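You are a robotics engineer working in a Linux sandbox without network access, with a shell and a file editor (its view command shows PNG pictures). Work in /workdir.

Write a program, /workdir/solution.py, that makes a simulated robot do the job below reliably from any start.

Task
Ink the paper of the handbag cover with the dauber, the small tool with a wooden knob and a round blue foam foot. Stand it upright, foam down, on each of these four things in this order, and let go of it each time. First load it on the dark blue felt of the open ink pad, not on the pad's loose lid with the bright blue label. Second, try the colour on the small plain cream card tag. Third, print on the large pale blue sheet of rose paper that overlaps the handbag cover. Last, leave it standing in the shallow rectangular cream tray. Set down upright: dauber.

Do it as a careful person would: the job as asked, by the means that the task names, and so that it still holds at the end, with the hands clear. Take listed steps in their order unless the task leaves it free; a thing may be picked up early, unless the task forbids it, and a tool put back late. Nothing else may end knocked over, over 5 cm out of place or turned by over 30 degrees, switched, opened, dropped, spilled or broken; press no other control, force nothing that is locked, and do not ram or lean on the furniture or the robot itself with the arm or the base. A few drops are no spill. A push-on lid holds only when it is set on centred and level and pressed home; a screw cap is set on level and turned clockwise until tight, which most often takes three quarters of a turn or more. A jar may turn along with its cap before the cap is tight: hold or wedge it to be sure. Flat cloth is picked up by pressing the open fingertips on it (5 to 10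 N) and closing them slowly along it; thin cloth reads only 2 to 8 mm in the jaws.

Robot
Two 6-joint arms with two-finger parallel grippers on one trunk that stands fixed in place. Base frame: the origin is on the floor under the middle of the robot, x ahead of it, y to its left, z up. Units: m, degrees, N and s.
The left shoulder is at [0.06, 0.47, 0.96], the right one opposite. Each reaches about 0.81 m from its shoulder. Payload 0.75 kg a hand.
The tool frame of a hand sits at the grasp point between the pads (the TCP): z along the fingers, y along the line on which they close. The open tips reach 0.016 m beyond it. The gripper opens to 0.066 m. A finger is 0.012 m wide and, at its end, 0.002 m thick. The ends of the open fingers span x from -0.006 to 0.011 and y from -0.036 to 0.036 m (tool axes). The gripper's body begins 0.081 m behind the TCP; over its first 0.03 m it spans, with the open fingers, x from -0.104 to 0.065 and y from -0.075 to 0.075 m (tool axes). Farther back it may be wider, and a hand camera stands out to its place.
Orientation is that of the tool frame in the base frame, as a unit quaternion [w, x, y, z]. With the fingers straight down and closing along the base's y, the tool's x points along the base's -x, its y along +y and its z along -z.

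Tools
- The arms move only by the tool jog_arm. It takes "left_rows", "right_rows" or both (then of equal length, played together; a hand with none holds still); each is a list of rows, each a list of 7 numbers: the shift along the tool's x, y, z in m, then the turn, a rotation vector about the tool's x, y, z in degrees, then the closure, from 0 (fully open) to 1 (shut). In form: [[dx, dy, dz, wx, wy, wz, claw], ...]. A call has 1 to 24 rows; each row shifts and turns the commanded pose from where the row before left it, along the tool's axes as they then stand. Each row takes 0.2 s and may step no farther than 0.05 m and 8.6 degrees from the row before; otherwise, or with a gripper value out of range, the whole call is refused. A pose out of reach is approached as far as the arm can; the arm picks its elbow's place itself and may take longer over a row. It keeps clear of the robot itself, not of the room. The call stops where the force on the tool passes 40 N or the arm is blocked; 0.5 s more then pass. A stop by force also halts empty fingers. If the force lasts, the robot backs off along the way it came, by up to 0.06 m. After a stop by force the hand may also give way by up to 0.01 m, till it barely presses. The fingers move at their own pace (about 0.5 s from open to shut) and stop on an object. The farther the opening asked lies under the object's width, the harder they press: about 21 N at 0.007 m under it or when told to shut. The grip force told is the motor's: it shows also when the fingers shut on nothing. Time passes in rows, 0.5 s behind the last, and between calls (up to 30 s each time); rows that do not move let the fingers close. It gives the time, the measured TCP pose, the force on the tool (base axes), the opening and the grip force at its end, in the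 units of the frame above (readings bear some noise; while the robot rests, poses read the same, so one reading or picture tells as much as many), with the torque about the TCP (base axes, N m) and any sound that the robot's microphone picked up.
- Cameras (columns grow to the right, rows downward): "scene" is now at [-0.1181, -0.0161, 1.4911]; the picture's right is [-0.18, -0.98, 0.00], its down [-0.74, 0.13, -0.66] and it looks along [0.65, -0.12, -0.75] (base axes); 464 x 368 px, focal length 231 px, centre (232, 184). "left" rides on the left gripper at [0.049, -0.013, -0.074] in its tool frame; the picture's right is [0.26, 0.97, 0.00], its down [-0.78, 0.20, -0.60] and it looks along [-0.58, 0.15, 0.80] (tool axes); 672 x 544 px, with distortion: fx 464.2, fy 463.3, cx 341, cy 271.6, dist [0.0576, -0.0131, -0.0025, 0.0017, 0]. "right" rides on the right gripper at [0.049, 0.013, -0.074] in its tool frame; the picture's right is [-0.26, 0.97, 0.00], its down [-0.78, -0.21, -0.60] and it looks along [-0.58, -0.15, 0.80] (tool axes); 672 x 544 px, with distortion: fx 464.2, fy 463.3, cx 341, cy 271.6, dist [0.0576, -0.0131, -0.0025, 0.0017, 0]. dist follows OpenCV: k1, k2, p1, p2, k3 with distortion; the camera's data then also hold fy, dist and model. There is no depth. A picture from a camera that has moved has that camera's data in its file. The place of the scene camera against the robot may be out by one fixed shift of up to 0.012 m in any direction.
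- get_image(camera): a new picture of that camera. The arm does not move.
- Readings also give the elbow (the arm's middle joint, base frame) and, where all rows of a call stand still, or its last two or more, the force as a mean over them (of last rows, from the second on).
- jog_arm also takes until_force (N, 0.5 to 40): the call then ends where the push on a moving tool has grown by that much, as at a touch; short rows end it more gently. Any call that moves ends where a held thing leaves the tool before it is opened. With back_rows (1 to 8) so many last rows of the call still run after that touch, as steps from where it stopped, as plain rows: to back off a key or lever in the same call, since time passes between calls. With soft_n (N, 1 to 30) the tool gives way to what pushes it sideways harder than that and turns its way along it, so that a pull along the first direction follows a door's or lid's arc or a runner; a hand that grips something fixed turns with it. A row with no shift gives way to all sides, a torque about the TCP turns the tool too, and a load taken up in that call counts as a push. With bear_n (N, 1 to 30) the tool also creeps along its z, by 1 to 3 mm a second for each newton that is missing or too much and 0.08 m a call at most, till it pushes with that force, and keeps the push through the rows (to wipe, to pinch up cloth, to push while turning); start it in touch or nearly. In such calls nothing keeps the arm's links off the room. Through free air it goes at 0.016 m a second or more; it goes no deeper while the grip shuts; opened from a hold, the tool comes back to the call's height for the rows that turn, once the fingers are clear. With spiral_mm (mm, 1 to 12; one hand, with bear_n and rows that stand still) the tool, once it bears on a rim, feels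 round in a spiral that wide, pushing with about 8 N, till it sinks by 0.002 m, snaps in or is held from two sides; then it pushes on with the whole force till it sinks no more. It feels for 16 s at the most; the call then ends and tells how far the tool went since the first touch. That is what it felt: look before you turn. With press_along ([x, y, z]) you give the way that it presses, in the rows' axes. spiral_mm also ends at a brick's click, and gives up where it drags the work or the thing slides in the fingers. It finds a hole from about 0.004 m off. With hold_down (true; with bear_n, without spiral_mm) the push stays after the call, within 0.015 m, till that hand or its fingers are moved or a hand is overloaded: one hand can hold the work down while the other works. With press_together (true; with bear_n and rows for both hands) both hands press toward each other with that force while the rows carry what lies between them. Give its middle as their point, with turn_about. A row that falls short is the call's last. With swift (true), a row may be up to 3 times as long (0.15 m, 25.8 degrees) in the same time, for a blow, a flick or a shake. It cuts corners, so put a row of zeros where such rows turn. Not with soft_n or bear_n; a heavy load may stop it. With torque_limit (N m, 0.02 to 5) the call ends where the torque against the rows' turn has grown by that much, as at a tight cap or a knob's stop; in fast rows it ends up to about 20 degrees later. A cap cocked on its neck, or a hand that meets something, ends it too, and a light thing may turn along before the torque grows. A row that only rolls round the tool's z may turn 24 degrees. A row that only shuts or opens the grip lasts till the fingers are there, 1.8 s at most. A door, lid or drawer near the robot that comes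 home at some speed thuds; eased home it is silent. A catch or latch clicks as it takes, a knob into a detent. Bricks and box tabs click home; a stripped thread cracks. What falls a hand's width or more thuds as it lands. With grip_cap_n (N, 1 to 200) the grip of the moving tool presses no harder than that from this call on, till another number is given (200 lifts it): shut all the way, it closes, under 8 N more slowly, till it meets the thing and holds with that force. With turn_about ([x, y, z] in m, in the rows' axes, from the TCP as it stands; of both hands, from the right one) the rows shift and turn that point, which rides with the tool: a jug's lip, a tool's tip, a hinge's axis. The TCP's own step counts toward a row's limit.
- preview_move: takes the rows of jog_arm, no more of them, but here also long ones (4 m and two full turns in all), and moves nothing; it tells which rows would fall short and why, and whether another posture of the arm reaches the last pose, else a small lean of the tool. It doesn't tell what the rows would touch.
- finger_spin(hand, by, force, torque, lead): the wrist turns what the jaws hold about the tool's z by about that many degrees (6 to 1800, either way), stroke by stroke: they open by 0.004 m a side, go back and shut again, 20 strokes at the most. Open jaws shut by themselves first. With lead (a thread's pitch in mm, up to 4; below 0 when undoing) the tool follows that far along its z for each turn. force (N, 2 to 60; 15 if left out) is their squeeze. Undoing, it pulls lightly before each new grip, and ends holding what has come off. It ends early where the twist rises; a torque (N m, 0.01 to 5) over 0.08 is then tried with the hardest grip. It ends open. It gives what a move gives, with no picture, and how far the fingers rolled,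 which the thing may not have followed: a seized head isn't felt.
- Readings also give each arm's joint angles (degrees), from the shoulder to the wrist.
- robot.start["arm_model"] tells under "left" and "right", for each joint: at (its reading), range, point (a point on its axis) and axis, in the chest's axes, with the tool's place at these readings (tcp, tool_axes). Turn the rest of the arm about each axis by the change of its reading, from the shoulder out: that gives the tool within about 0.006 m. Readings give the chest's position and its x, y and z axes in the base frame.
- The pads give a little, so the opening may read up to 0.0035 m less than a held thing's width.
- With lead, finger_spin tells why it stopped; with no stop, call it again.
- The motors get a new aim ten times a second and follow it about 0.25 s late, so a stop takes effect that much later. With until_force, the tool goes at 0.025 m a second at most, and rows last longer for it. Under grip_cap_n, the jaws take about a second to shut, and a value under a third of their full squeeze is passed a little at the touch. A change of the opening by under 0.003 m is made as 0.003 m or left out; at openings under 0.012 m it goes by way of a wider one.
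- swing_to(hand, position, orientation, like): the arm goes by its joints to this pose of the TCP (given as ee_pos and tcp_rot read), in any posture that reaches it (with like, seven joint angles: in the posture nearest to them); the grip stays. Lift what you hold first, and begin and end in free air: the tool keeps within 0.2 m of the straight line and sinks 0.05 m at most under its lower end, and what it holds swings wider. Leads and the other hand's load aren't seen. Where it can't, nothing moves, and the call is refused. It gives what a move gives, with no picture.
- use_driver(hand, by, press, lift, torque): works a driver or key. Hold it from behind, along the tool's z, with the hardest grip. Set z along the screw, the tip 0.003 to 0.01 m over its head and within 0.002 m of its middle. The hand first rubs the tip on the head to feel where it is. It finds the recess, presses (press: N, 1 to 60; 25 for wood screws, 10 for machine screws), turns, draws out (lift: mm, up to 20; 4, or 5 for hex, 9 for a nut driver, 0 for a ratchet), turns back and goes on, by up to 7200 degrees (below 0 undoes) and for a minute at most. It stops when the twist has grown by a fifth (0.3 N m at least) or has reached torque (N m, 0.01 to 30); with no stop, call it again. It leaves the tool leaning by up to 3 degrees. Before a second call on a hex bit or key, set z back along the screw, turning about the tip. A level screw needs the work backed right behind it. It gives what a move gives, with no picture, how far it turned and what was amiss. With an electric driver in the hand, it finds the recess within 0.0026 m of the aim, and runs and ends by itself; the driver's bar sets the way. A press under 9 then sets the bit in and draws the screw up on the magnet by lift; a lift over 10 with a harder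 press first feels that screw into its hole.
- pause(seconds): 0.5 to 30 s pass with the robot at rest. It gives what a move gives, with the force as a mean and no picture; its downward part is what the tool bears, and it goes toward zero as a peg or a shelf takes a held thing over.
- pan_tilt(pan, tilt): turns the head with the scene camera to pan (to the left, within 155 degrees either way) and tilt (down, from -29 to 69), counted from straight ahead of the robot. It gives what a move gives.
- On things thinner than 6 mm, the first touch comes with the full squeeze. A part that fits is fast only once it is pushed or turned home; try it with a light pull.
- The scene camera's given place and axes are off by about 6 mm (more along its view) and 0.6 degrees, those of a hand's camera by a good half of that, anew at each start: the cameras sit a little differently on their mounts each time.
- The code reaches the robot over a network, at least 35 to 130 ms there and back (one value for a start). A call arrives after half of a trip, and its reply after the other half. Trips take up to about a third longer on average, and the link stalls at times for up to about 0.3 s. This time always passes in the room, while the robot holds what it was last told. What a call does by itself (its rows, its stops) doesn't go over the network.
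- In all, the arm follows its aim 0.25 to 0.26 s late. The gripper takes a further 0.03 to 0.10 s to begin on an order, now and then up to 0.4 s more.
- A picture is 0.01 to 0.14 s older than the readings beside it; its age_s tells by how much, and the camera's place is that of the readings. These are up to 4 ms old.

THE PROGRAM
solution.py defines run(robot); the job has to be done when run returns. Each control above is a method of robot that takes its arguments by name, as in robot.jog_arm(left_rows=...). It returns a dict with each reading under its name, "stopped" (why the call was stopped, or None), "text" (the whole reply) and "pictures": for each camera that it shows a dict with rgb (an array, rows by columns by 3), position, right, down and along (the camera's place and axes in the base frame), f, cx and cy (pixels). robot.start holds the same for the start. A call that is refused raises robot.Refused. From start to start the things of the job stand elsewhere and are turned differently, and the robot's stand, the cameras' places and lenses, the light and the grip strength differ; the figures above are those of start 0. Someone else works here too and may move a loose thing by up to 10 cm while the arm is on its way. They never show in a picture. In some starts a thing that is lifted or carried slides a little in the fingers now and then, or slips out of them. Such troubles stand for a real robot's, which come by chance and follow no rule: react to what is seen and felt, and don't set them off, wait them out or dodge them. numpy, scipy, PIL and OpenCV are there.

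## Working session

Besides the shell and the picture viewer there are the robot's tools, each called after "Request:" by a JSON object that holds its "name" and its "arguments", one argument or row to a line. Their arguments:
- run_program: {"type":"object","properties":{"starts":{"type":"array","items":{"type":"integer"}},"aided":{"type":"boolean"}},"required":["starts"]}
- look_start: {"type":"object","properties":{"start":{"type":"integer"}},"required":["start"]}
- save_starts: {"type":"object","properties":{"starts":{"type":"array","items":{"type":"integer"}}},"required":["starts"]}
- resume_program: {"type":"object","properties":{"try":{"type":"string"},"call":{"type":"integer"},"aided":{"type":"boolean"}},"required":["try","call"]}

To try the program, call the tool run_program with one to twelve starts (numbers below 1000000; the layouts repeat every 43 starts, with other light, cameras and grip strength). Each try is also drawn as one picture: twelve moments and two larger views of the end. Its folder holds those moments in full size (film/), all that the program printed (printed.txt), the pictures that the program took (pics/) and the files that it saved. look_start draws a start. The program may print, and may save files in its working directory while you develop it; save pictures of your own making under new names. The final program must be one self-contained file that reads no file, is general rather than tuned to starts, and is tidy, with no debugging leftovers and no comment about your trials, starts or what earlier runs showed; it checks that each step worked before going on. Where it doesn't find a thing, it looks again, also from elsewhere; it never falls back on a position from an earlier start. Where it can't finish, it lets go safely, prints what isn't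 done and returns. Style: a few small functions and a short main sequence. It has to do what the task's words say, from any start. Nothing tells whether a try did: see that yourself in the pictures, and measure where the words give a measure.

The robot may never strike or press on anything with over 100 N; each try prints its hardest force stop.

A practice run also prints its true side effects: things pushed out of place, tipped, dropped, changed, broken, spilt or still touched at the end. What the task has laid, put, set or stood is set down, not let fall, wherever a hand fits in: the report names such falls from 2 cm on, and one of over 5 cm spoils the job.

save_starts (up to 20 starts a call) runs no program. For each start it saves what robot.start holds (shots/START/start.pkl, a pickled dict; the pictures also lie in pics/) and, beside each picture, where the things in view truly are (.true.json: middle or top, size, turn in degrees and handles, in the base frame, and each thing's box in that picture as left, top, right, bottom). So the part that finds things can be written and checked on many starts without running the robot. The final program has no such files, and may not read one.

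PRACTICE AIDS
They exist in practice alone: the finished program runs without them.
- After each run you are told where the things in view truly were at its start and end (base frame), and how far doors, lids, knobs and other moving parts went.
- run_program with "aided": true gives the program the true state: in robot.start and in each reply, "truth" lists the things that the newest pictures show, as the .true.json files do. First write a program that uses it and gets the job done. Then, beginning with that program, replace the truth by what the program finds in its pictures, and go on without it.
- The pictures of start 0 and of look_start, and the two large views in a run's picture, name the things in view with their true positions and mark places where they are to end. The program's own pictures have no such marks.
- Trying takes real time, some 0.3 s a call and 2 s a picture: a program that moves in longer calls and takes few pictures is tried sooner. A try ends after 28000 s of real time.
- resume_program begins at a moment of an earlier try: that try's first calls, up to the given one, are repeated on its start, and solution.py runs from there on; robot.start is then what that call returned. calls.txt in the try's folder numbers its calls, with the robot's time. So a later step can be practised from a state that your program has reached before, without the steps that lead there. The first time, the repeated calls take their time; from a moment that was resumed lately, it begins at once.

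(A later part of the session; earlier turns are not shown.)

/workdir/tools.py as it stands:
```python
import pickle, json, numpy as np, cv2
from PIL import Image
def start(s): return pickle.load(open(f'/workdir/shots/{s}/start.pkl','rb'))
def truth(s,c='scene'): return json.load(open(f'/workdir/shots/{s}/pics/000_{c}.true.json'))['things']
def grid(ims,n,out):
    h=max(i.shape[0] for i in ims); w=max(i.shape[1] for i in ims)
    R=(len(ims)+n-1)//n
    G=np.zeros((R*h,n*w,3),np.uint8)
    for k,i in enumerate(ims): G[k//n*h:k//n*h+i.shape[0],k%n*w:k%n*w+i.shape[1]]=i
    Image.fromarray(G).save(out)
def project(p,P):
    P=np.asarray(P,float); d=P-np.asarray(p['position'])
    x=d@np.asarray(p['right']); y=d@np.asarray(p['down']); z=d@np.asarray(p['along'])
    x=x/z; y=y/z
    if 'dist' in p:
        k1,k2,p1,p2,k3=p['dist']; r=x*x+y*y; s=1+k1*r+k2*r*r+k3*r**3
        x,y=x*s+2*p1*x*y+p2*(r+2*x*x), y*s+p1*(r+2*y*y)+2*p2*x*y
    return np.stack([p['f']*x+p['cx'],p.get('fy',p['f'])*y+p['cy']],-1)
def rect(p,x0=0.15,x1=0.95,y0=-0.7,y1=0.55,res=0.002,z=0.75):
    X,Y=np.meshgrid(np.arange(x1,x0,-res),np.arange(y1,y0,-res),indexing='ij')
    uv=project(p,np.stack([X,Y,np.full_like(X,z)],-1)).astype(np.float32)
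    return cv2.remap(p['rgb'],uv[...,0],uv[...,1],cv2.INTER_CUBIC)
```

Request:
{"name": "run_program", "arguments": {
  "starts": [10],
  "aided": true
}}

```text
start 10: the program ran to its end; ended at 30 s after 35 calls; force stops 0; side effects: none; picture: runs/005_start10/film.png
truly, at the start (base frame, m): ink dauber middle [0.6, -0.201, 0.783], turned -163.0 degrees; ink pad middle [0.336, -0.055, 0.756], turned -109.0 degrees; card tag middle [0.32, 0.143, 0.75], turned 8.0 degrees; rose paper middle [0.618, 0.147, 0.751], its own corners [[0.502, 0.203, 0.75], [0.527, 0.057, 0.75], [0.734, 0.092, 0.75], [0.709, 0.238, 0.751]], 100% lying open; scrap tray top [0.371, -0.368, 0.753], turned 160.0 degrees; scrap tray middle [0.371, -0.368, 0.762], turned -112.0 degrees; bone folder middle [0.535, -0.284, 0.753], turned -76.0 degrees; handbag cover middle [0.641, 0.175, 0.75], turned -80.0 degrees; handbag cover spine middle [0.63, 0.238, 0.751], turned to -0.4 degrees (shut 90.0, open 0.0); handbag cover back panel middle [0.619, 0.297, 0.757], turned to -7.8 degrees (shut 90.0, open 0.0); brayer middle [0.597, -0.09, 0.753], turned -78.0 degrees; handbag cover flap middle [0.615, 0.322, 0.75], turned to 90.3 degrees (shut 90.0, open 0.0); brayer roller middle [0.647, -0.079, 0.761], turned to 0.0 degrees (shut 0.0, open 360.0)
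truly, at the end (base frame, m): ink dauber middle [0.6, -0.201, 0.783], turned -163.0 degrees; ink pad middle [0.336, -0.055, 0.756], turned -109.0 degrees; card tag middle [0.32, 0.143, 0.75], turned 8.0 degrees; rose paper middle [0.618, 0.147, 0.751], its own corners [[0.502, 0.203, 0.75], [0.527, 0.057, 0.75], [0.734, 0.092, 0.75], [0.709, 0.238, 0.751]], 100% lying open; scrap tray top [0.371, -0.368, 0.753], turned 160.0 degrees; bone folder middle [0.535, -0.284, 0.753], turned -76.0 degrees; scrap tray middle [0.371, -0.368, 0.762], turned -112.0 degrees; brayer middle [0.597, -0.09, 0.753], turned -78.0 degrees; rubber stamp middle [0.64, -0.325, 0.763], turned -78.0 degrees; brayer roller middle [0.647, -0.079, 0.761], turned to 0.0 degrees (shut 0.0, open 360.0); eraser middle [0.595, -0.405, 0.756], turned -20.0 degrees; glue jar lid middle [0.71, -0.164, 0.756], turned -90.0 degrees; handbag cover spine middle [0.63, 0.238, 0.751], turned to -0.4 degrees (shut 90.0, open 0.0); rubber stamp middle [0.705, -0.345, 0.763], turned -98.0 degrees; pencil middle [0.707, -0.065, 0.754], turned -62.0 degrees; handbag cover back panel middle [0.619, 0.297, 0.757], turned to -7.8 degrees (shut 90.0, open 0.0)
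truly, parts that move: handbag cover spine turns from 90 (shut) to 0 (open) degrees: -0.4 at the start, -0.4 to -0.4 on the way, -0.4 at the end; handbag cover back panel turns from 90 (shut) to 0 (open) degrees: -7.8 at the start, -7.8 to -7.8 on the way, -7.8 at the end; handbag cover flap turns from 90 (shut) to 0 (open) degrees: 90.3 at the start, 90.3 to 90.3 on the way, 90.3 at the end; brayer roller turns from 0 (shut) to 360 (open) degrees: 0 at the start, 0 to 0 on the way, 0 at the end
.2271, 1.1021] [-0.002, 0.0, 1.0, -0.001] [-11.8, -10.2, -9.7] [40.5, 3.6, 0.0, 77.6, 0.1, 99.1, 40.5] None []
z-3 7.0 [0.3437, -0.2273, 1.1054] [-0.002, 0.0, 1.0, -0.001] [-11.8, -10.7, -10.2] [40.5, 3.6, 0.0, 76.9, 0.1, 99.7, 40.5] None []
z-3 7.8 [0.3436, -0.2269, 1.1085] [-0.002, 0.001, 1.0, -0.001] [-10.0, -10.2, -9.6] [40.6, 3.7, 0.0, 76.1, 0.1, 100.4, 40.6] None []
z-3 8.6 [0.3433, -0.2265, 1.111] [-0.002, 0.001, 1.0, -0.001] [-11.4, -10.4, -10.8] [40.6, 3.8, 0.0, 75.5, 0.1, 100.9, 40.7] None []
right hand would fall short: row 1 (row 1: joint 5 at its end (1 is at the shoulder); short by 0.456 m and 0.0 degrees; no clear posture reaches the last pose from here)
[ 0.54629465 -0.22775322  0.90692305] [0.2519393852343825, -0.22122734276922723, 0.9402505861223837, 0.0592776878386976]
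swing 10.7 [0.5447, -0.2277, 0.9044] [0.248, -0.223, 0.941, 0.059] [2.1, 2.1, 5.2] [26.5, 23.6, 0.0, 92.7, 0.1, 34.1, -0.2] None []
fwd 11.8 [0.5538, -0.2243, 0.8742] [0.241, -0.224, 0.943, 0.057] [-15.5, -6.4, 2.7] [26.4, 28.2, 0.0, 91.1, 0.2, 32.0, -0.5] None []
fwd 12.8 [0.5669, -0.218, 0.8479] [0.241, -0.223, 0.943, 0.057] [-15.2, -6.6, 3.2] [26.4, 33.1, 0.0, 88.1, 0.2, 30.1, -0.4] None []
fwd 13.9 [0.5801, -0.2117, 0.8207] [0.241, -0.223, 0.943, 0.057] [-15.4, -6.1, 4.7] [26.4, 38.3, 0.0, 84.4, 0.2, 28.6, -0.4] None []
back 15.6 [0.5191, -0.2421, 0.9401] [0.235, -0.223, 0.944, 0.056] [15.7, 7.6, -2.5] [26.3, 16.4, 0.0, 96.1, 0.3, 39.6, -0.5] None []
[ 0.6   -0.201  0.933] [-0.11865379896852211, 0.8763320980063035, 0.3763217720892142, 0.2763064491571662]
swing 18.2 [0.5958, -0.2017, 0.9235] [-0.115, 0.879, 0.379, 0.266] [-19.0, -6.9, 0.0] [22.1, 32.4, 0.0, 75.3, 20.0, 42.8, 144.3] None []
down 19.4 [0.5995, -0.201, 0.891] [-0.115, 0.878, 0.378, 0.272] [3.8, 1.4, 5.9] [22.1, 35.2, 0.0, 77.4, 22.2, 37.6, 141.4] None []
down 20.4 [0.6001, -0.1999, 0.851] [-0.115, 0.878, 0.376, 0.272] [3.5, 0.3, 4.9] [22.2, 38.8, 0.0, 79.2, 25.2, 32.5, 138.0] None []
up 22.2 [0.5956, -0.2004, 0.9385] [-0.119, 0.884, 0.377, 0.249] [0.1, 0.2, -8.3] [22.2, 32.7, 0.0, 71.3, 18.5, 48.3, 147.0] None []
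swing 24.4 [0.4506, -0.2005, 0.9293] [-0.016, 0.005, 1.0, -0.01] [17.4, 11.5, -0.9] [34.6, 27.3, 0.0, 76.3, 0.1, 78.6, 35.1] None []
swing 27.1 [0.4484, 0.0995, 0.9969] [0.321, 0.63, 0.627, -0.326] [3.0, -1.1, 6.4] [28.1, 20.7, 0.0, 90.2, 60.4, 56.1, -92.4] None []
turn 30.1 [0.4487, -0.2017, 0.9301] [-0.005, 0.705, 0.709, -0.022] [9.6, 6.8, -1.3] [34.6, 27.1, 0.0, 76.5, 0.1, 79.0, 124.2] None []
```

```bash
cd /workdir; ls -R runs/005_start10 | head -90 | tr '\n' ' '; head -c 600 runs/005_start10/calls.txt; python3 -c "
from tools import *
log=pickle.load(open('runs/005_start10/log.pkl','rb'))
ims=[p['rgb'] for t,r in log[1:] for c,p in r.get('pictures',{}).items() if c!='scene']
print(len(ims)); grid(ims,3,'tmp/a.png')
print([r for t,r in log if t=='img'][0].keys())
"
```

```text
runs/005_start10: calls.txt film film.png log.pkl pics printed.txt solution.py  runs/005_start10/film: 00_0s.png 01_5s.png 02_5s.png 03_11s.png 04_11s.png 05_18s.png 06_18s.png 07_18s.png 08_24s.png 09_30s.png 10_30s.png 11_30s.png  runs/005_start10/pics: 000_left.json 000_left.png 000_right.json 000_right.png 000_scene.json 000_scene.png 016_right.json 016_right.png 017_scene.json 017_scene.png 019_right.json 019_right.png 021_right.json 021_right.png 023_right.json 023_right.png 027_right.json 027_right.png 028_scene.json 028_scene.png 030_right.json 030_right.png 032_right.json 032_right.png 037_left.json 037_left.png 040_left.json 040_left.png 1 0.8 s jog_arm
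2 1.5 s jog_arm
3 2.3 s jog_arm
4 3.1 s jog_arm
5 4.0 s jog_arm
6 4.7 s jog_arm
7 5.5 s jog_arm
8 6.2 s jog_arm
9 7.0 s jog_arm
10 7.8 s jog_arm
11 8.6 s jog_arm
12 8.6 s preview_move
13 10.7 s swing_to
14 10.8 s get_image
15 10.8 s get_image
16 11.8 s jog_arm
17 11.9 s get_image
18 12.8 s jog_arm
19 12.9 s get_image
20 13.9 s jog_arm
21 13.9 s get_image
22 15.6 s jog_arm
23 18.2 s swing_to
24 18.3 s get_image
25 18.4 s get_image
26 19.4 s jog_arm
27 19.4 s get_image
28 20.4 s jog_arm
29 20.4 s get_image
30 22.2 s jog_arm
31 24.4 s swing_to
32 27.1 s swing_to
33 27.1 s get_imag9
dict_keys(['stopped', 'text', 'taken', 'truth', 'pictures'])
```

View /workdir/tmp/a.png

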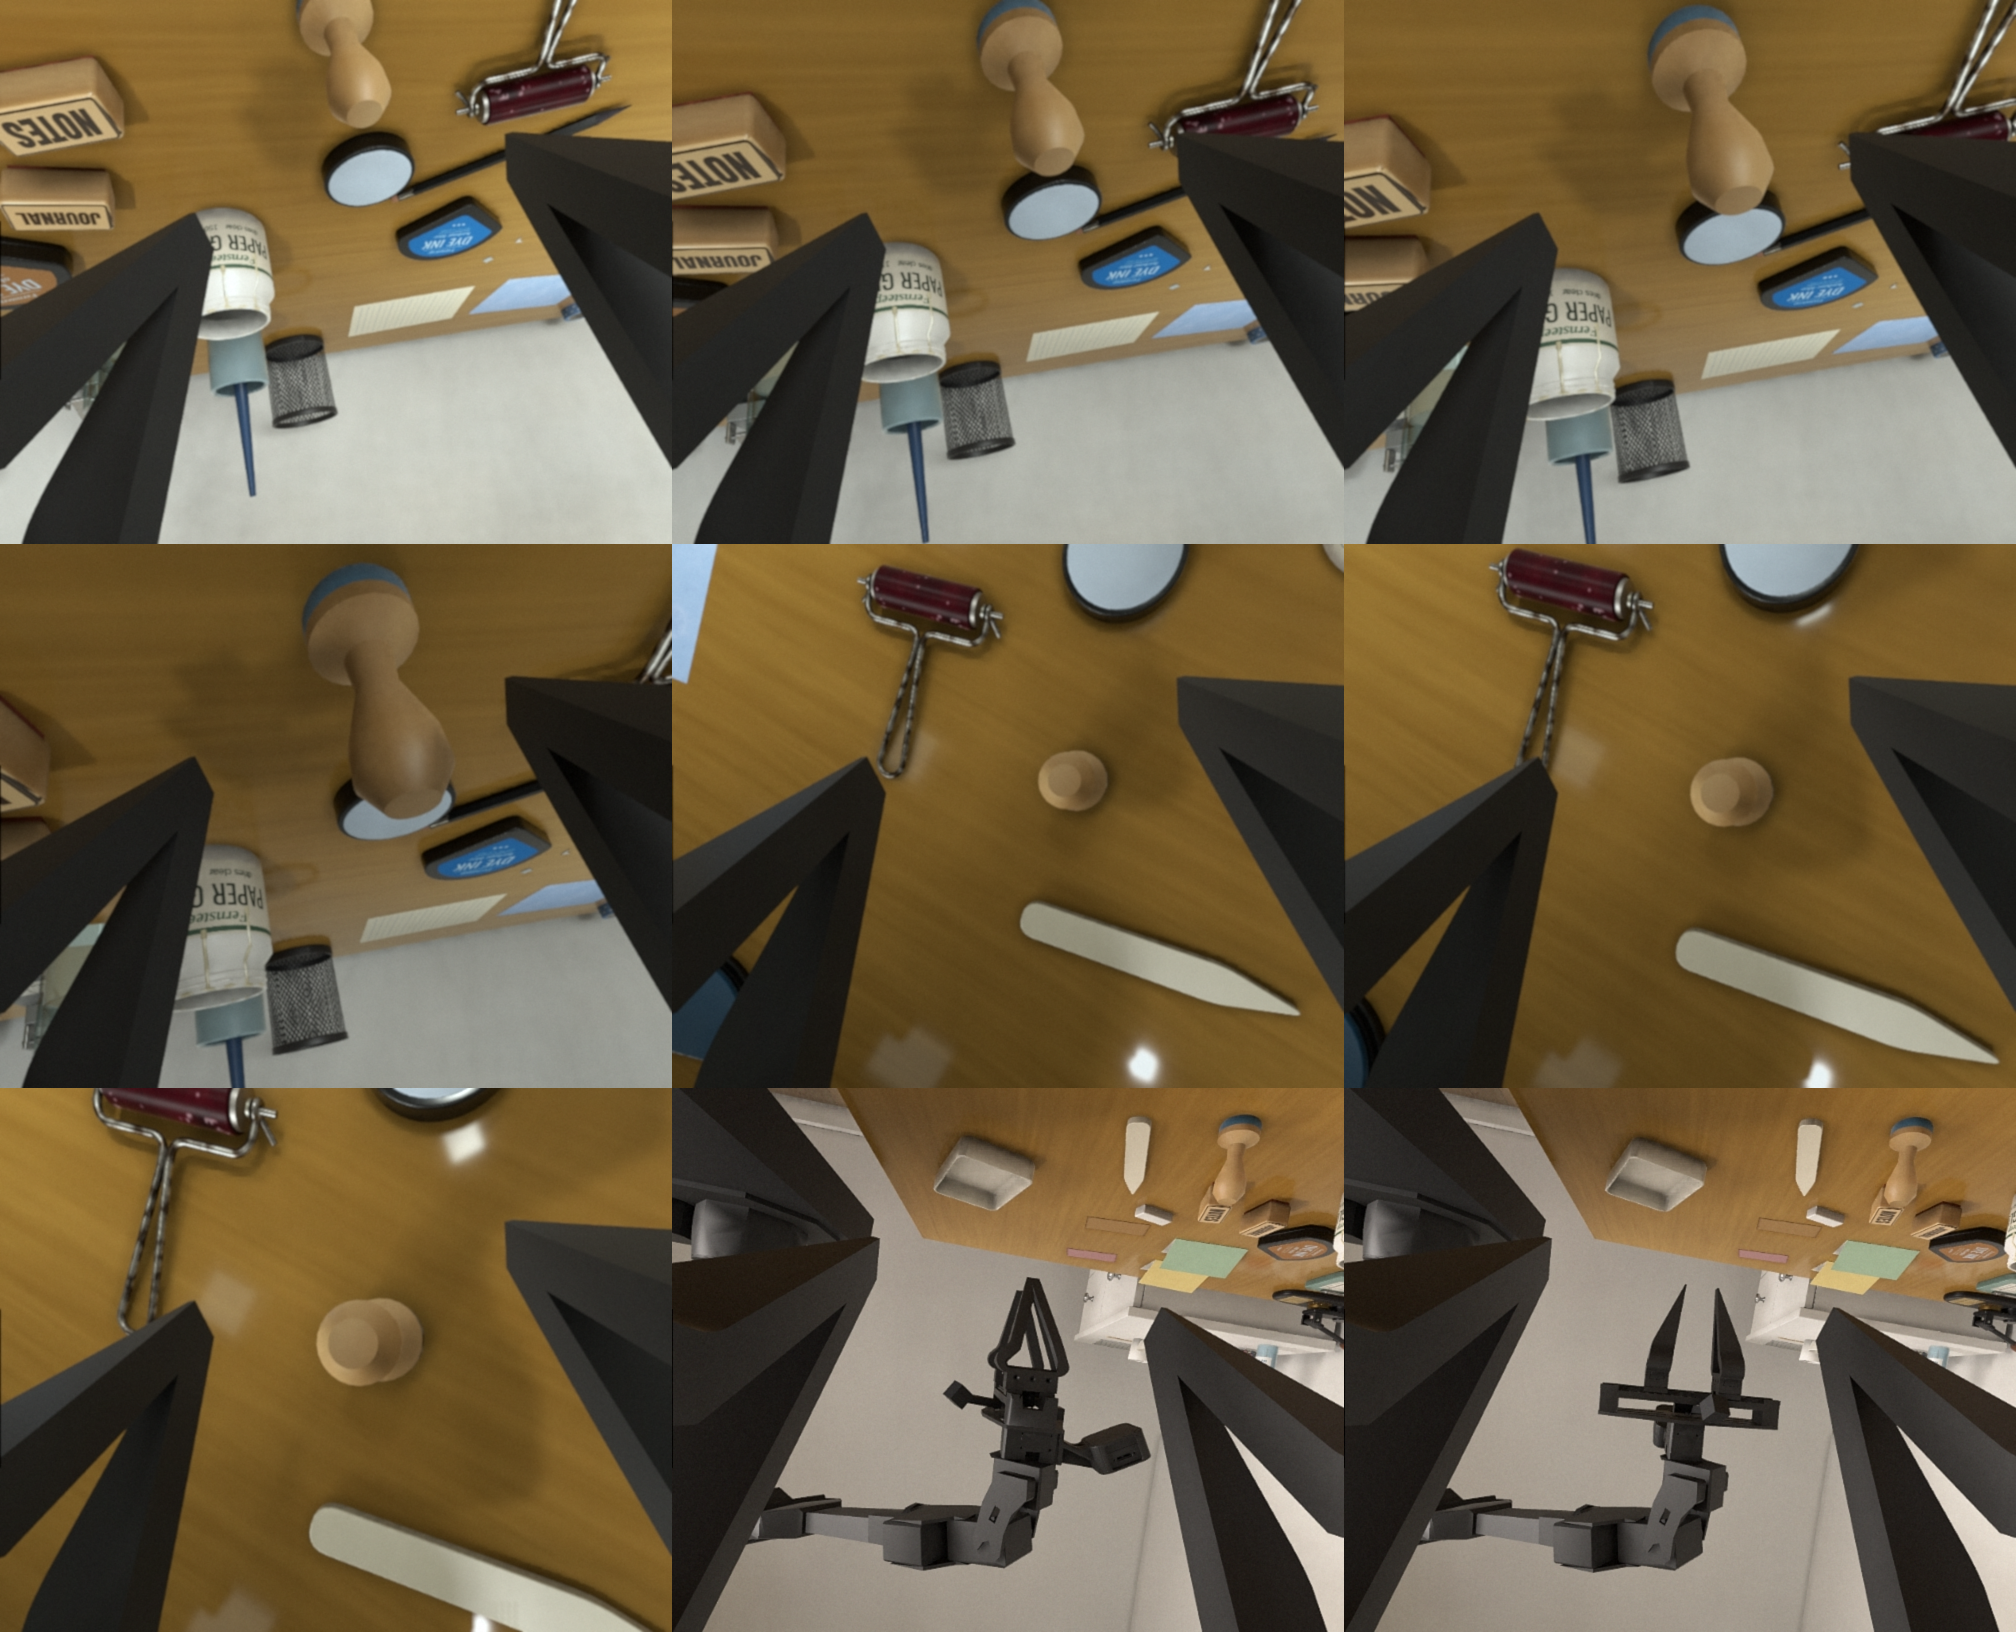

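View /workdir/runs/005_start10/film.png

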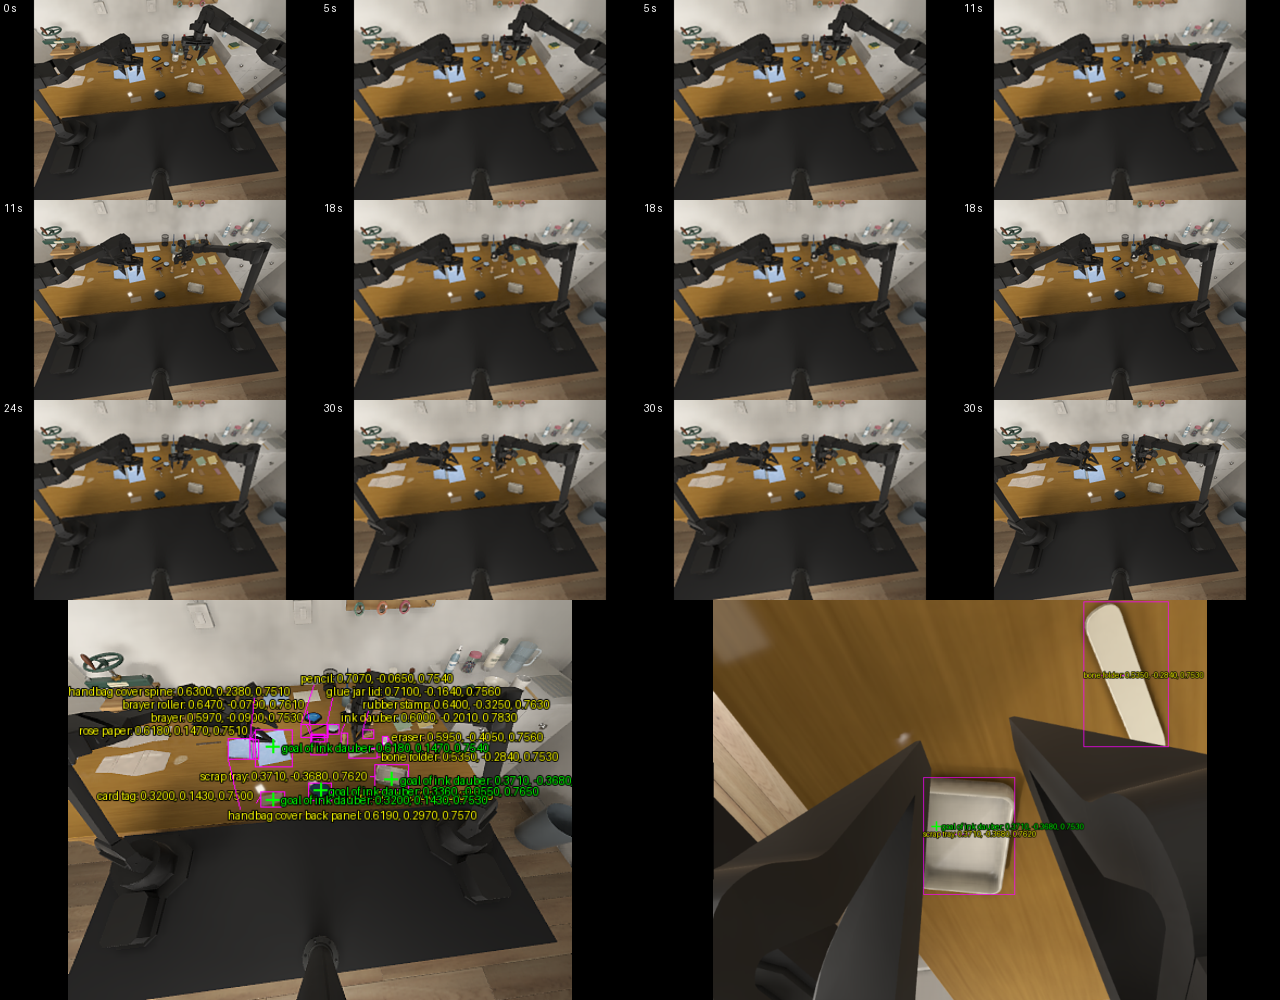

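```bash
cd /workdir; cat > solution.py <<'E'
import numpy as np, pickle
from scipy.spatial.transform import Rotation as Rot
def pose(r,h):
    q=r[h+'_tcp_rot']; return np.array(r[h+'_ee_pos']),Rot.from_quat([q[1],q[2],q[3],q[0]])
def ori(az,tilt,up=False):
    a,t=np.radians([az,tilt]); z=np.array([np.sin(t)*np.cos(a),np.sin(t)*np.sin(a),-np.cos(t)])
    y=np.array([-np.sin(a),np.cos(a),0])*(-1 if up else 1)
    return Rot.from_matrix(np.c_[np.cross(y,z),y,z])
def quat(R):
    q=R.as_quat(); return [float(v) for v in (q[3],q[0],q[1],q[2])]
def run(robot):
    log=[]; out=open('out.txt','w'); h='right'; S={}
    def show(tag,r):
        log.append((tag,r))
        if 'time_s' in r:
            p,R=pose(r,h); S['r']=r
            print(tag,r['time_s'],np.round(S['c']*1000),'err',np.round((p-S['c'])*1000,1),np.round(np.degrees((R*S['R'].inv()).as_rotvec()),1),'F',r[h+'_force'],r['stopped'] or '',file=out)
    def swing(p,R):
        S['c']=np.array(p,float); S['R']=R
        r=robot.swing_to(hand=h,position=list(p),orientation=quat(R)); show('swing',r); print(r[h+'_joint angles'],file=out)
    def step(d,n=1,claw=0,**k):
        d=np.array(d,float)/1000; S['c']=S['c']+d; t=S['R'].inv().apply(d/n)
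        show('step',robot.jog_arm(right_rows=[[*t,0,0,0,claw]]*n,**k))
    def img(c): show('img',robot.get_image(camera=c))
    swing([0.45,-0.2,0.95],ori(120,20,False)); img('right')
    swing([0.35,-0.1,0.90],ori(130,30,False)); img('right')
    swing([0.6,-0.12,0.95],ori(55,35,True))
    for d,n in [([0,0,0],3),([0,0,-30],3),([0,0,0],3),([0,0,30],3),([0,0,0],3),([0,0,0],5),([0,0,5],1),([0,0,5],1),([0,0,-5],1),([0,0,-5],1),([0,0,-5],1),([0,0,-5],1),([0,0,-5],1),([0,0,-5],1),
        ([5,0,0],1),([5,0,0],1),([-5,0,0],1),([-5,0,0],1),([-2,0,0],1),([0,5,0],1),([0,5,0],1),([0,-5,0],1),([0,-2,0],1),([0,-2,0],1),([-150,-30,0],8),([0,0,-100],8)]:
        step(d,n)
    step([0,0,0],3,1); img('right')
    step([0,0,-50],5,1)
    for i in range(14): step([0,0,-3],1,1)
    img('right')
    step([0,0,60],5,1); step([0,0,-20],5,1)
    step([0,0,-50],10,1,until_force=3)
    step([0,0,0],2,1);step([0,0,20],2,1)
    step([0,0,-50],10,1,until_force=6)
    step([0,0,0],2,1);step([0,0,60],5,1)
    pickle.dump(log,open('log.pkl','wb'))
E
```

```text
(no output)
```

Request:
{"name": "run_program", "arguments": {
  "starts": [10]
}}

```text
start 10: the program ran to its end; ended at 60 s after 57 calls; force stops 1, the hardest at 40 N; side effects: none; picture: runs/006_start10/film.png
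truly, at the start (base frame, m): ink dauber middle [0.6, -0.201, 0.783], turned -163.0 degrees; ink pad middle [0.336, -0.055, 0.756], turned -109.0 degrees; card tag middle [0.32, 0.143, 0.75], turned 8.0 degrees; rose paper middle [0.618, 0.147, 0.751], its own corners [[0.502, 0.203, 0.75], [0.527, 0.057, 0.75], [0.734, 0.092, 0.75], [0.709, 0.238, 0.751]], 100% lying open; scrap tray top [0.371, -0.368, 0.753], turned 160.0 degrees; scrap tray middle [0.371, -0.368, 0.762], turned -112.0 degrees; bone folder middle [0.535, -0.284, 0.753], turned -76.0 degrees; handbag cover middle [0.641, 0.175, 0.75], turned -80.0 degrees; handbag cover spine middle [0.63, 0.238, 0.751], turned to -0.4 degrees (shut 90.0, open 0.0); handbag cover back panel middle [0.619, 0.297, 0.757], turned to -7.8 degrees (shut 90.0, open 0.0); brayer middle [0.597, -0.09, 0.753], turned -78.0 degrees; handbag cover flap middle [0.615, 0.322, 0.75], turned to 90.3 degrees (shut 90.0, open 0.0); brayer roller middle [0.647, -0.079, 0.761], turned to 0.0 degrees (shut 0.0, open 360.0)
truly, at the end (base frame, m): ink dauber middle [0.6, -0.201, 0.783], turned -163.0 degrees; ink pad middle [0.336, -0.055, 0.756], turned -109.0 degrees; card tag middle [0.32, 0.143, 0.75], turned 8.0 degrees; rose paper middle [0.618, 0.147, 0.751], its own corners [[0.502, 0.203, 0.75], [0.527, 0.057, 0.75], [0.734, 0.092, 0.75], [0.709, 0.238, 0.751]], 100% lying open; scrap tray top [0.371, -0.368, 0.753], turned 160.0 degrees; bone folder middle [0.535, -0.284, 0.753], turned -76.0 degrees; brayer middle [0.597, -0.09, 0.753], turned -78.0 degrees; brayer roller middle [0.647, -0.079, 0.761], turned to 0.0 degrees (shut 0.0, open 360.0); scrap tray middle [0.371, -0.368, 0.762], turned -112.0 degrees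; glue jar lid middle [0.71, -0.164, 0.756], turned -90.0 degrees; pencil middle [0.707, -0.065, 0.754], turned -62.0 degrees; rubber stamp middle [0.705, -0.345, 0.763], turned -98.0 degrees; glue jar middle [0.775, -0.265, 0.787], turned -102.0 degrees; card tag middle [0.565, -0.485, 0.75], turned -84.0 degrees; ink pad lid middle [0.8, -0.07, 0.755], turned -90.0 degrees; handbag cover middle [0.641, 0.175, 0.75], turned -80.0 degrees
truly, parts that move: handbag cover spine turns from 90 (shut) to 0 (open) degrees: -0.4 at the start, -0.4 to -0.4 on the way, -0.4 at the end; handbag cover back panel turns from 90 (shut) to 0 (open) degrees: -7.8 at the start, -7.8 to -7.8 on the way, -7.8 at the end; handbag cover flap turns from 90 (shut) to 0 (open) degrees: 90.3 at the start, 90.3 to 90.3 on the way, 90.3 at the end; brayer roller turns from 0 (shut) to 360 (open) degrees: 0 at the start, 0 to 0 on the way, 0 at the end
```

```bash
cd /workdir; cat runs/006_start10/out.txt; python3 -c "
from tools import *
log=pickle.load(open('runs/006_start10/log.pkl','rb'))
ims=[p['rgb'] for t,r in log[1:] for c,p in r.get('pictures',{}).items() if c!='scene']
print(len(ims)); grid(ims,2,'tmp/a.png')
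print([r for t,r in log if t=='img'][0]['text'])
"
```

```text
swing 2.5 [ 450. -200.  950.] err [-3.6 -1.7 -5.7] [-0.8  1.  -0.2] F [-12.5, -6.0, -0.4] 
[26.6, 25.4, 0.0, 78.7, 20.1, 78.9, -97.6]
swing 3.7 [ 350. -100.  900.] err [ 1.8 -2.7 -1.9] [-0.6 -0.2 -0.2] F [2.5, 2.6, 6.0] 
[39.5, 26.9, 0.0, 88.4, 31.8, 68.4, -103.3]
swing 7.7 [ 600. -120.  950.] err [-3.5  0.1 -9.4] [-0.8  1.1  0.4] F [-22.6, -12.7, -2.3] 
[28.5, 41.3, 0.0, 56.3, 18.7, 53.2, 145.9]
step 8.8 [ 600. -120.  950.] err [-1.9 -0.4 -9.2] [-0.7  0.8  0.1] F [-0.2, 0.0, 3.7] 
step 10.0 [ 600. -120.  920.] err [-0.6 -0.2 -3.7] [-0.5  0.4  0. ] F [2.7, 2.7, 5.8] 
step 11.2 [ 600. -120.  920.] err [-0.7 -0.1 -4.5] [-0.5  0.4  0. ] F [3.8, 0.8, 6.1] 
step 12.4 [ 600. -120.  950.] err [ -3.6  -1.3 -25.2] [-1.3  2.1  0.2] F [-11.6, -5.8, -5.7] 
step 13.6 [ 600. -120.  950.] err [ -3.4  -1.1 -24.7] [-1.1  2.   0.2] F [-9.1, -4.1, -5.4] 
step 15.1 [ 600. -120.  950.] err [ -3.3  -1.1 -23.9] [-1.1  1.9  0.1] F [-7.4, -3.9, -4.8] 
step 15.9 [ 600. -120.  955.] err [ -3.3  -1.3 -26.5] [-1.2  2.   0. ] F [-10.1, -4.7, -5.6] 
step 16.7 [ 600. -120.  960.] err [ -2.6  -0.9 -26.2] [-1.3  2.1  0.2] F [-11.0, -5.8, -6.3] 
step 17.4 [ 600. -120.  955.] err [ -1.4  -0.5 -20.5] [-1.   1.7  0. ] F [16.6, 9.0, 2.7] 
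step 18.2 [ 600. -120.  950.] err [ -0.5  -0.4 -17.2] [-0.9  1.5  0.1] F [13.9, 7.8, 4.4] 
step 19.0 [ 600. -120.  945.] err [ -1.1  -0.8 -16.3] [-0.9  1.4 -0.1] F [14.2, 8.1, 3.2] 
step 19.8 [ 600. -120.  940.] err [ -1.4  -0.8 -15.4] [-0.9  1.3 -0.1] F [12.0, 5.8, 3.8] 
step 20.5 [ 600. -120.  935.] err [ -1.1  -0.8 -12.8] [-0.8  1.   0. ] F [8.6, 5.1, 3.2] 
step 21.3 [ 600. -120.  930.] err [ -1.3  -0.7 -10.4] [-0.7  0.9  0. ] F [8.6, 5.7, 5.0] 
step 22.1 [ 605. -120.  930.] err [ -3.8  -1.  -11. ] [-0.6  0.8  0.2] F [-22.2, -11.5, -1.7] 
step 22.9 [ 610. -120.  930.] err [ -3.1  -0.6 -10. ] [-0.6  0.7  0.2] F [-23.6, -11.9, -1.8] 
step 23.6 [ 605. -120.  930.] err [ -0.4  -1.9 -17.2] [-0.9  1.4  0. ] F [14.6, 7.7, 3.3] 
step 24.4 [ 600. -120.  930.] err [ -1.1  -2.1 -29.5] [-1.5  2.4 -0.1] F [21.2, 11.5, -0.7] 
step 25.2 [ 598. -120.  930.] err [ -0.5  -2.5 -32.1] [-1.6  2.7 -0.1] F [25.8, 13.7, -1.2] 
step 25.9 [ 598. -115.  930.] err [ -4.   -2.8 -32.6] [-1.6  2.8  0.1] F [-3.3, -2.7, -6.2] 
step 26.7 [ 598. -110.  930.] err [ -2.7  -2.9 -25.1] [-1.2  2.1 -0.1] F [-10.2, -5.3, -5.2] 
step 27.5 [ 598. -115.  930.] err [ -1.6   1.  -24.6] [-1.2  1.9 -0. ] F [17.9, 10.5, -0.5] 
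step 28.2 [ 598. -117.  930.] err [ -1.7   1.1 -26.6] [-1.4  2.2  0. ] F [21.0, 12.8, 0.5] 
step 29.0 [ 598. -119.  930.] err [ -2.1  -0.3 -30.3] [-1.6  2.5  0. ] F [23.1, 13.9, -1.4] 
step 31.2 [ 448. -149.  930.] err [  1.    0.9 -20.2] [-1.5  1.8  0.2] F [13.9, 9.1, -3.3] 
step 33.4 [ 448. -149.  830.] err [-0.4 -0.5 -0.5] [-0.1  0.2  0.2] F [2.5, 1.5, 4.2] 
step 35.0 [ 448. -149.  830.] err [ 0.  -1.5 -2.3] [-0.2  0.3 -0.1] F [2.2, 0.9, 4.9] 
step 36.6 [ 448. -149.  780.] err [ 0.2 -1.3 -0.7] [-0.2  0.2 -0.1] F [0.8, -1.8, 4.9] 
step 37.4 [ 448. -149.  777.] err [ 0.2 -1.  -0.7] [ 0.   0.1 -0.3] F [0.5, 0.3, 4.7] 
step 38.2 [ 448. -149.  774.] err [-0.2 -1.5 -0.6] [ 0.   0.1 -0.3] F [0.5, -1.1, 5.1] 
step 39.0 [ 448. -149.  771.] err [-1.1 -1.  -0.6] [-0.   0.2 -0.2] F [-1.6, -2.0, 5.6] 
step 39.7 [ 448. -149.  768.] err [-2.1 -1.6 -2.1] [-0.3  0.4 -0.2] F [-3.5, -4.1, 6.8] 
step 40.5 [ 448. -149.  765.] err [-2.4 -2.1 -3.1] [-0.4  0.6 -0.1] F [-6.5, -5.0, 8.8] 
step 41.3 [ 448. -149.  762.] err [-1.6 -1.5 -0.4] [-0.1  0.3 -0. ] F [-8.2, -7.7, 12.6] 
step 42.2 [ 448. -149.  759.] err [-0.7 -0.6  2.6] [ 0.1  0.1 -0.3] F [-12.3, -11.3, 17.0] 
step 43.1 [ 448. -149.  756.] err [0.2 0.3 5.5] [ 0.3 -0.2 -0.2] F [-13.4, -11.3, 18.9] 
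step 43.9 [ 448. -149.  753.] err [1.2 1.  8.6] [ 0.4 -0.5 -0.1] F [-16.3, -14.5, 25.5] 
step 44.8 [ 448. -149.  750.] err [ 2.   1.7 11.1] [ 0.7 -0.8 -0.1] F [-15.7, -13.1, 24.7] 
step 45.6 [ 448. -149.  747.] err [ 2.8  2.5 14. ] [ 0.9 -1.1 -0.1] F [-18.7, -15.0, 26.9] 
step 46.5 [ 448. -149.  744.] err [ 3.2  2.8 17. ] [ 0.9 -1.2  0. ] F [-18.8, -15.5, 29.1] 
step 47.5 [ 448. -149.  741.] err [ 3.9  4.4 20.5] [ 1.4 -1.6  0.4] F [1.8, 1.7, 0.7] stopped in row 1 (right hand): the force on the tool passed its limit at 40 N (the readings are from after the stop); the commanded pose is now the measured one
step 48.2 [ 448. -149.  738.] err [ 4.9  4.9 24.6] [ 1.6 -1.9  0.1] F [0.5, 0.5, 2.5] 
step 49.9 [ 448. -149.  798.] err [1.1 1.3 9.2] [ 0.6 -0.6  0. ] F [11.0, 8.6, -10.7] 
step 51.5 [ 448. -149.  778.] err [ 4.3  4.3 27.3] [ 1.6 -1.9  0.1] F [-1.2, -1.3, 5.2] 
step 52.6 [ 448. -149.  728.] err [ 1.8  2.5 67.5] [ 1.  -0.9  0.2] F [1.9, 2.7, -2.7] stopped in row 3 (right hand): the force on the tool changed by as much as was asked; the commanded pose now lies on the row's line, as far along as the tool got
step 53.6 [ 448. -149.  728.] err [ 0.9  1.5 66.6] [ 0.7 -0.7  0.3] F [-1.3, 2.1, -4.6] 
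step 54.7 [ 448. -149.  748.] err [-0.3  0.1 61.7] [ 0.4 -0.1  0.2] F [7.1, 6.2, -9.1] 
step 57.2 [ 448. -149.  698.] err [ 0.9  1.9 88.2] [ 0.8 -0.7  0.4] F [1.1, 1.7, -4.8] stopped in row 9 (right hand): the force on the tool changed by as much as was asked; the commanded pose now lies on the row's line, as far along as the tool got
step 58.2 [ 448. -149.  698.] err [ 1.4  1.8 88.5] [ 0.9 -0.9  0.5] F [7.6, 6.0, -6.3] 
step 59.8 [ 448. -149.  758.] err [-1.4 -1.6 83.3] [ 0.4 -0.3  0.2] F [3.2, 4.7, -8.9] 
4
taken
```

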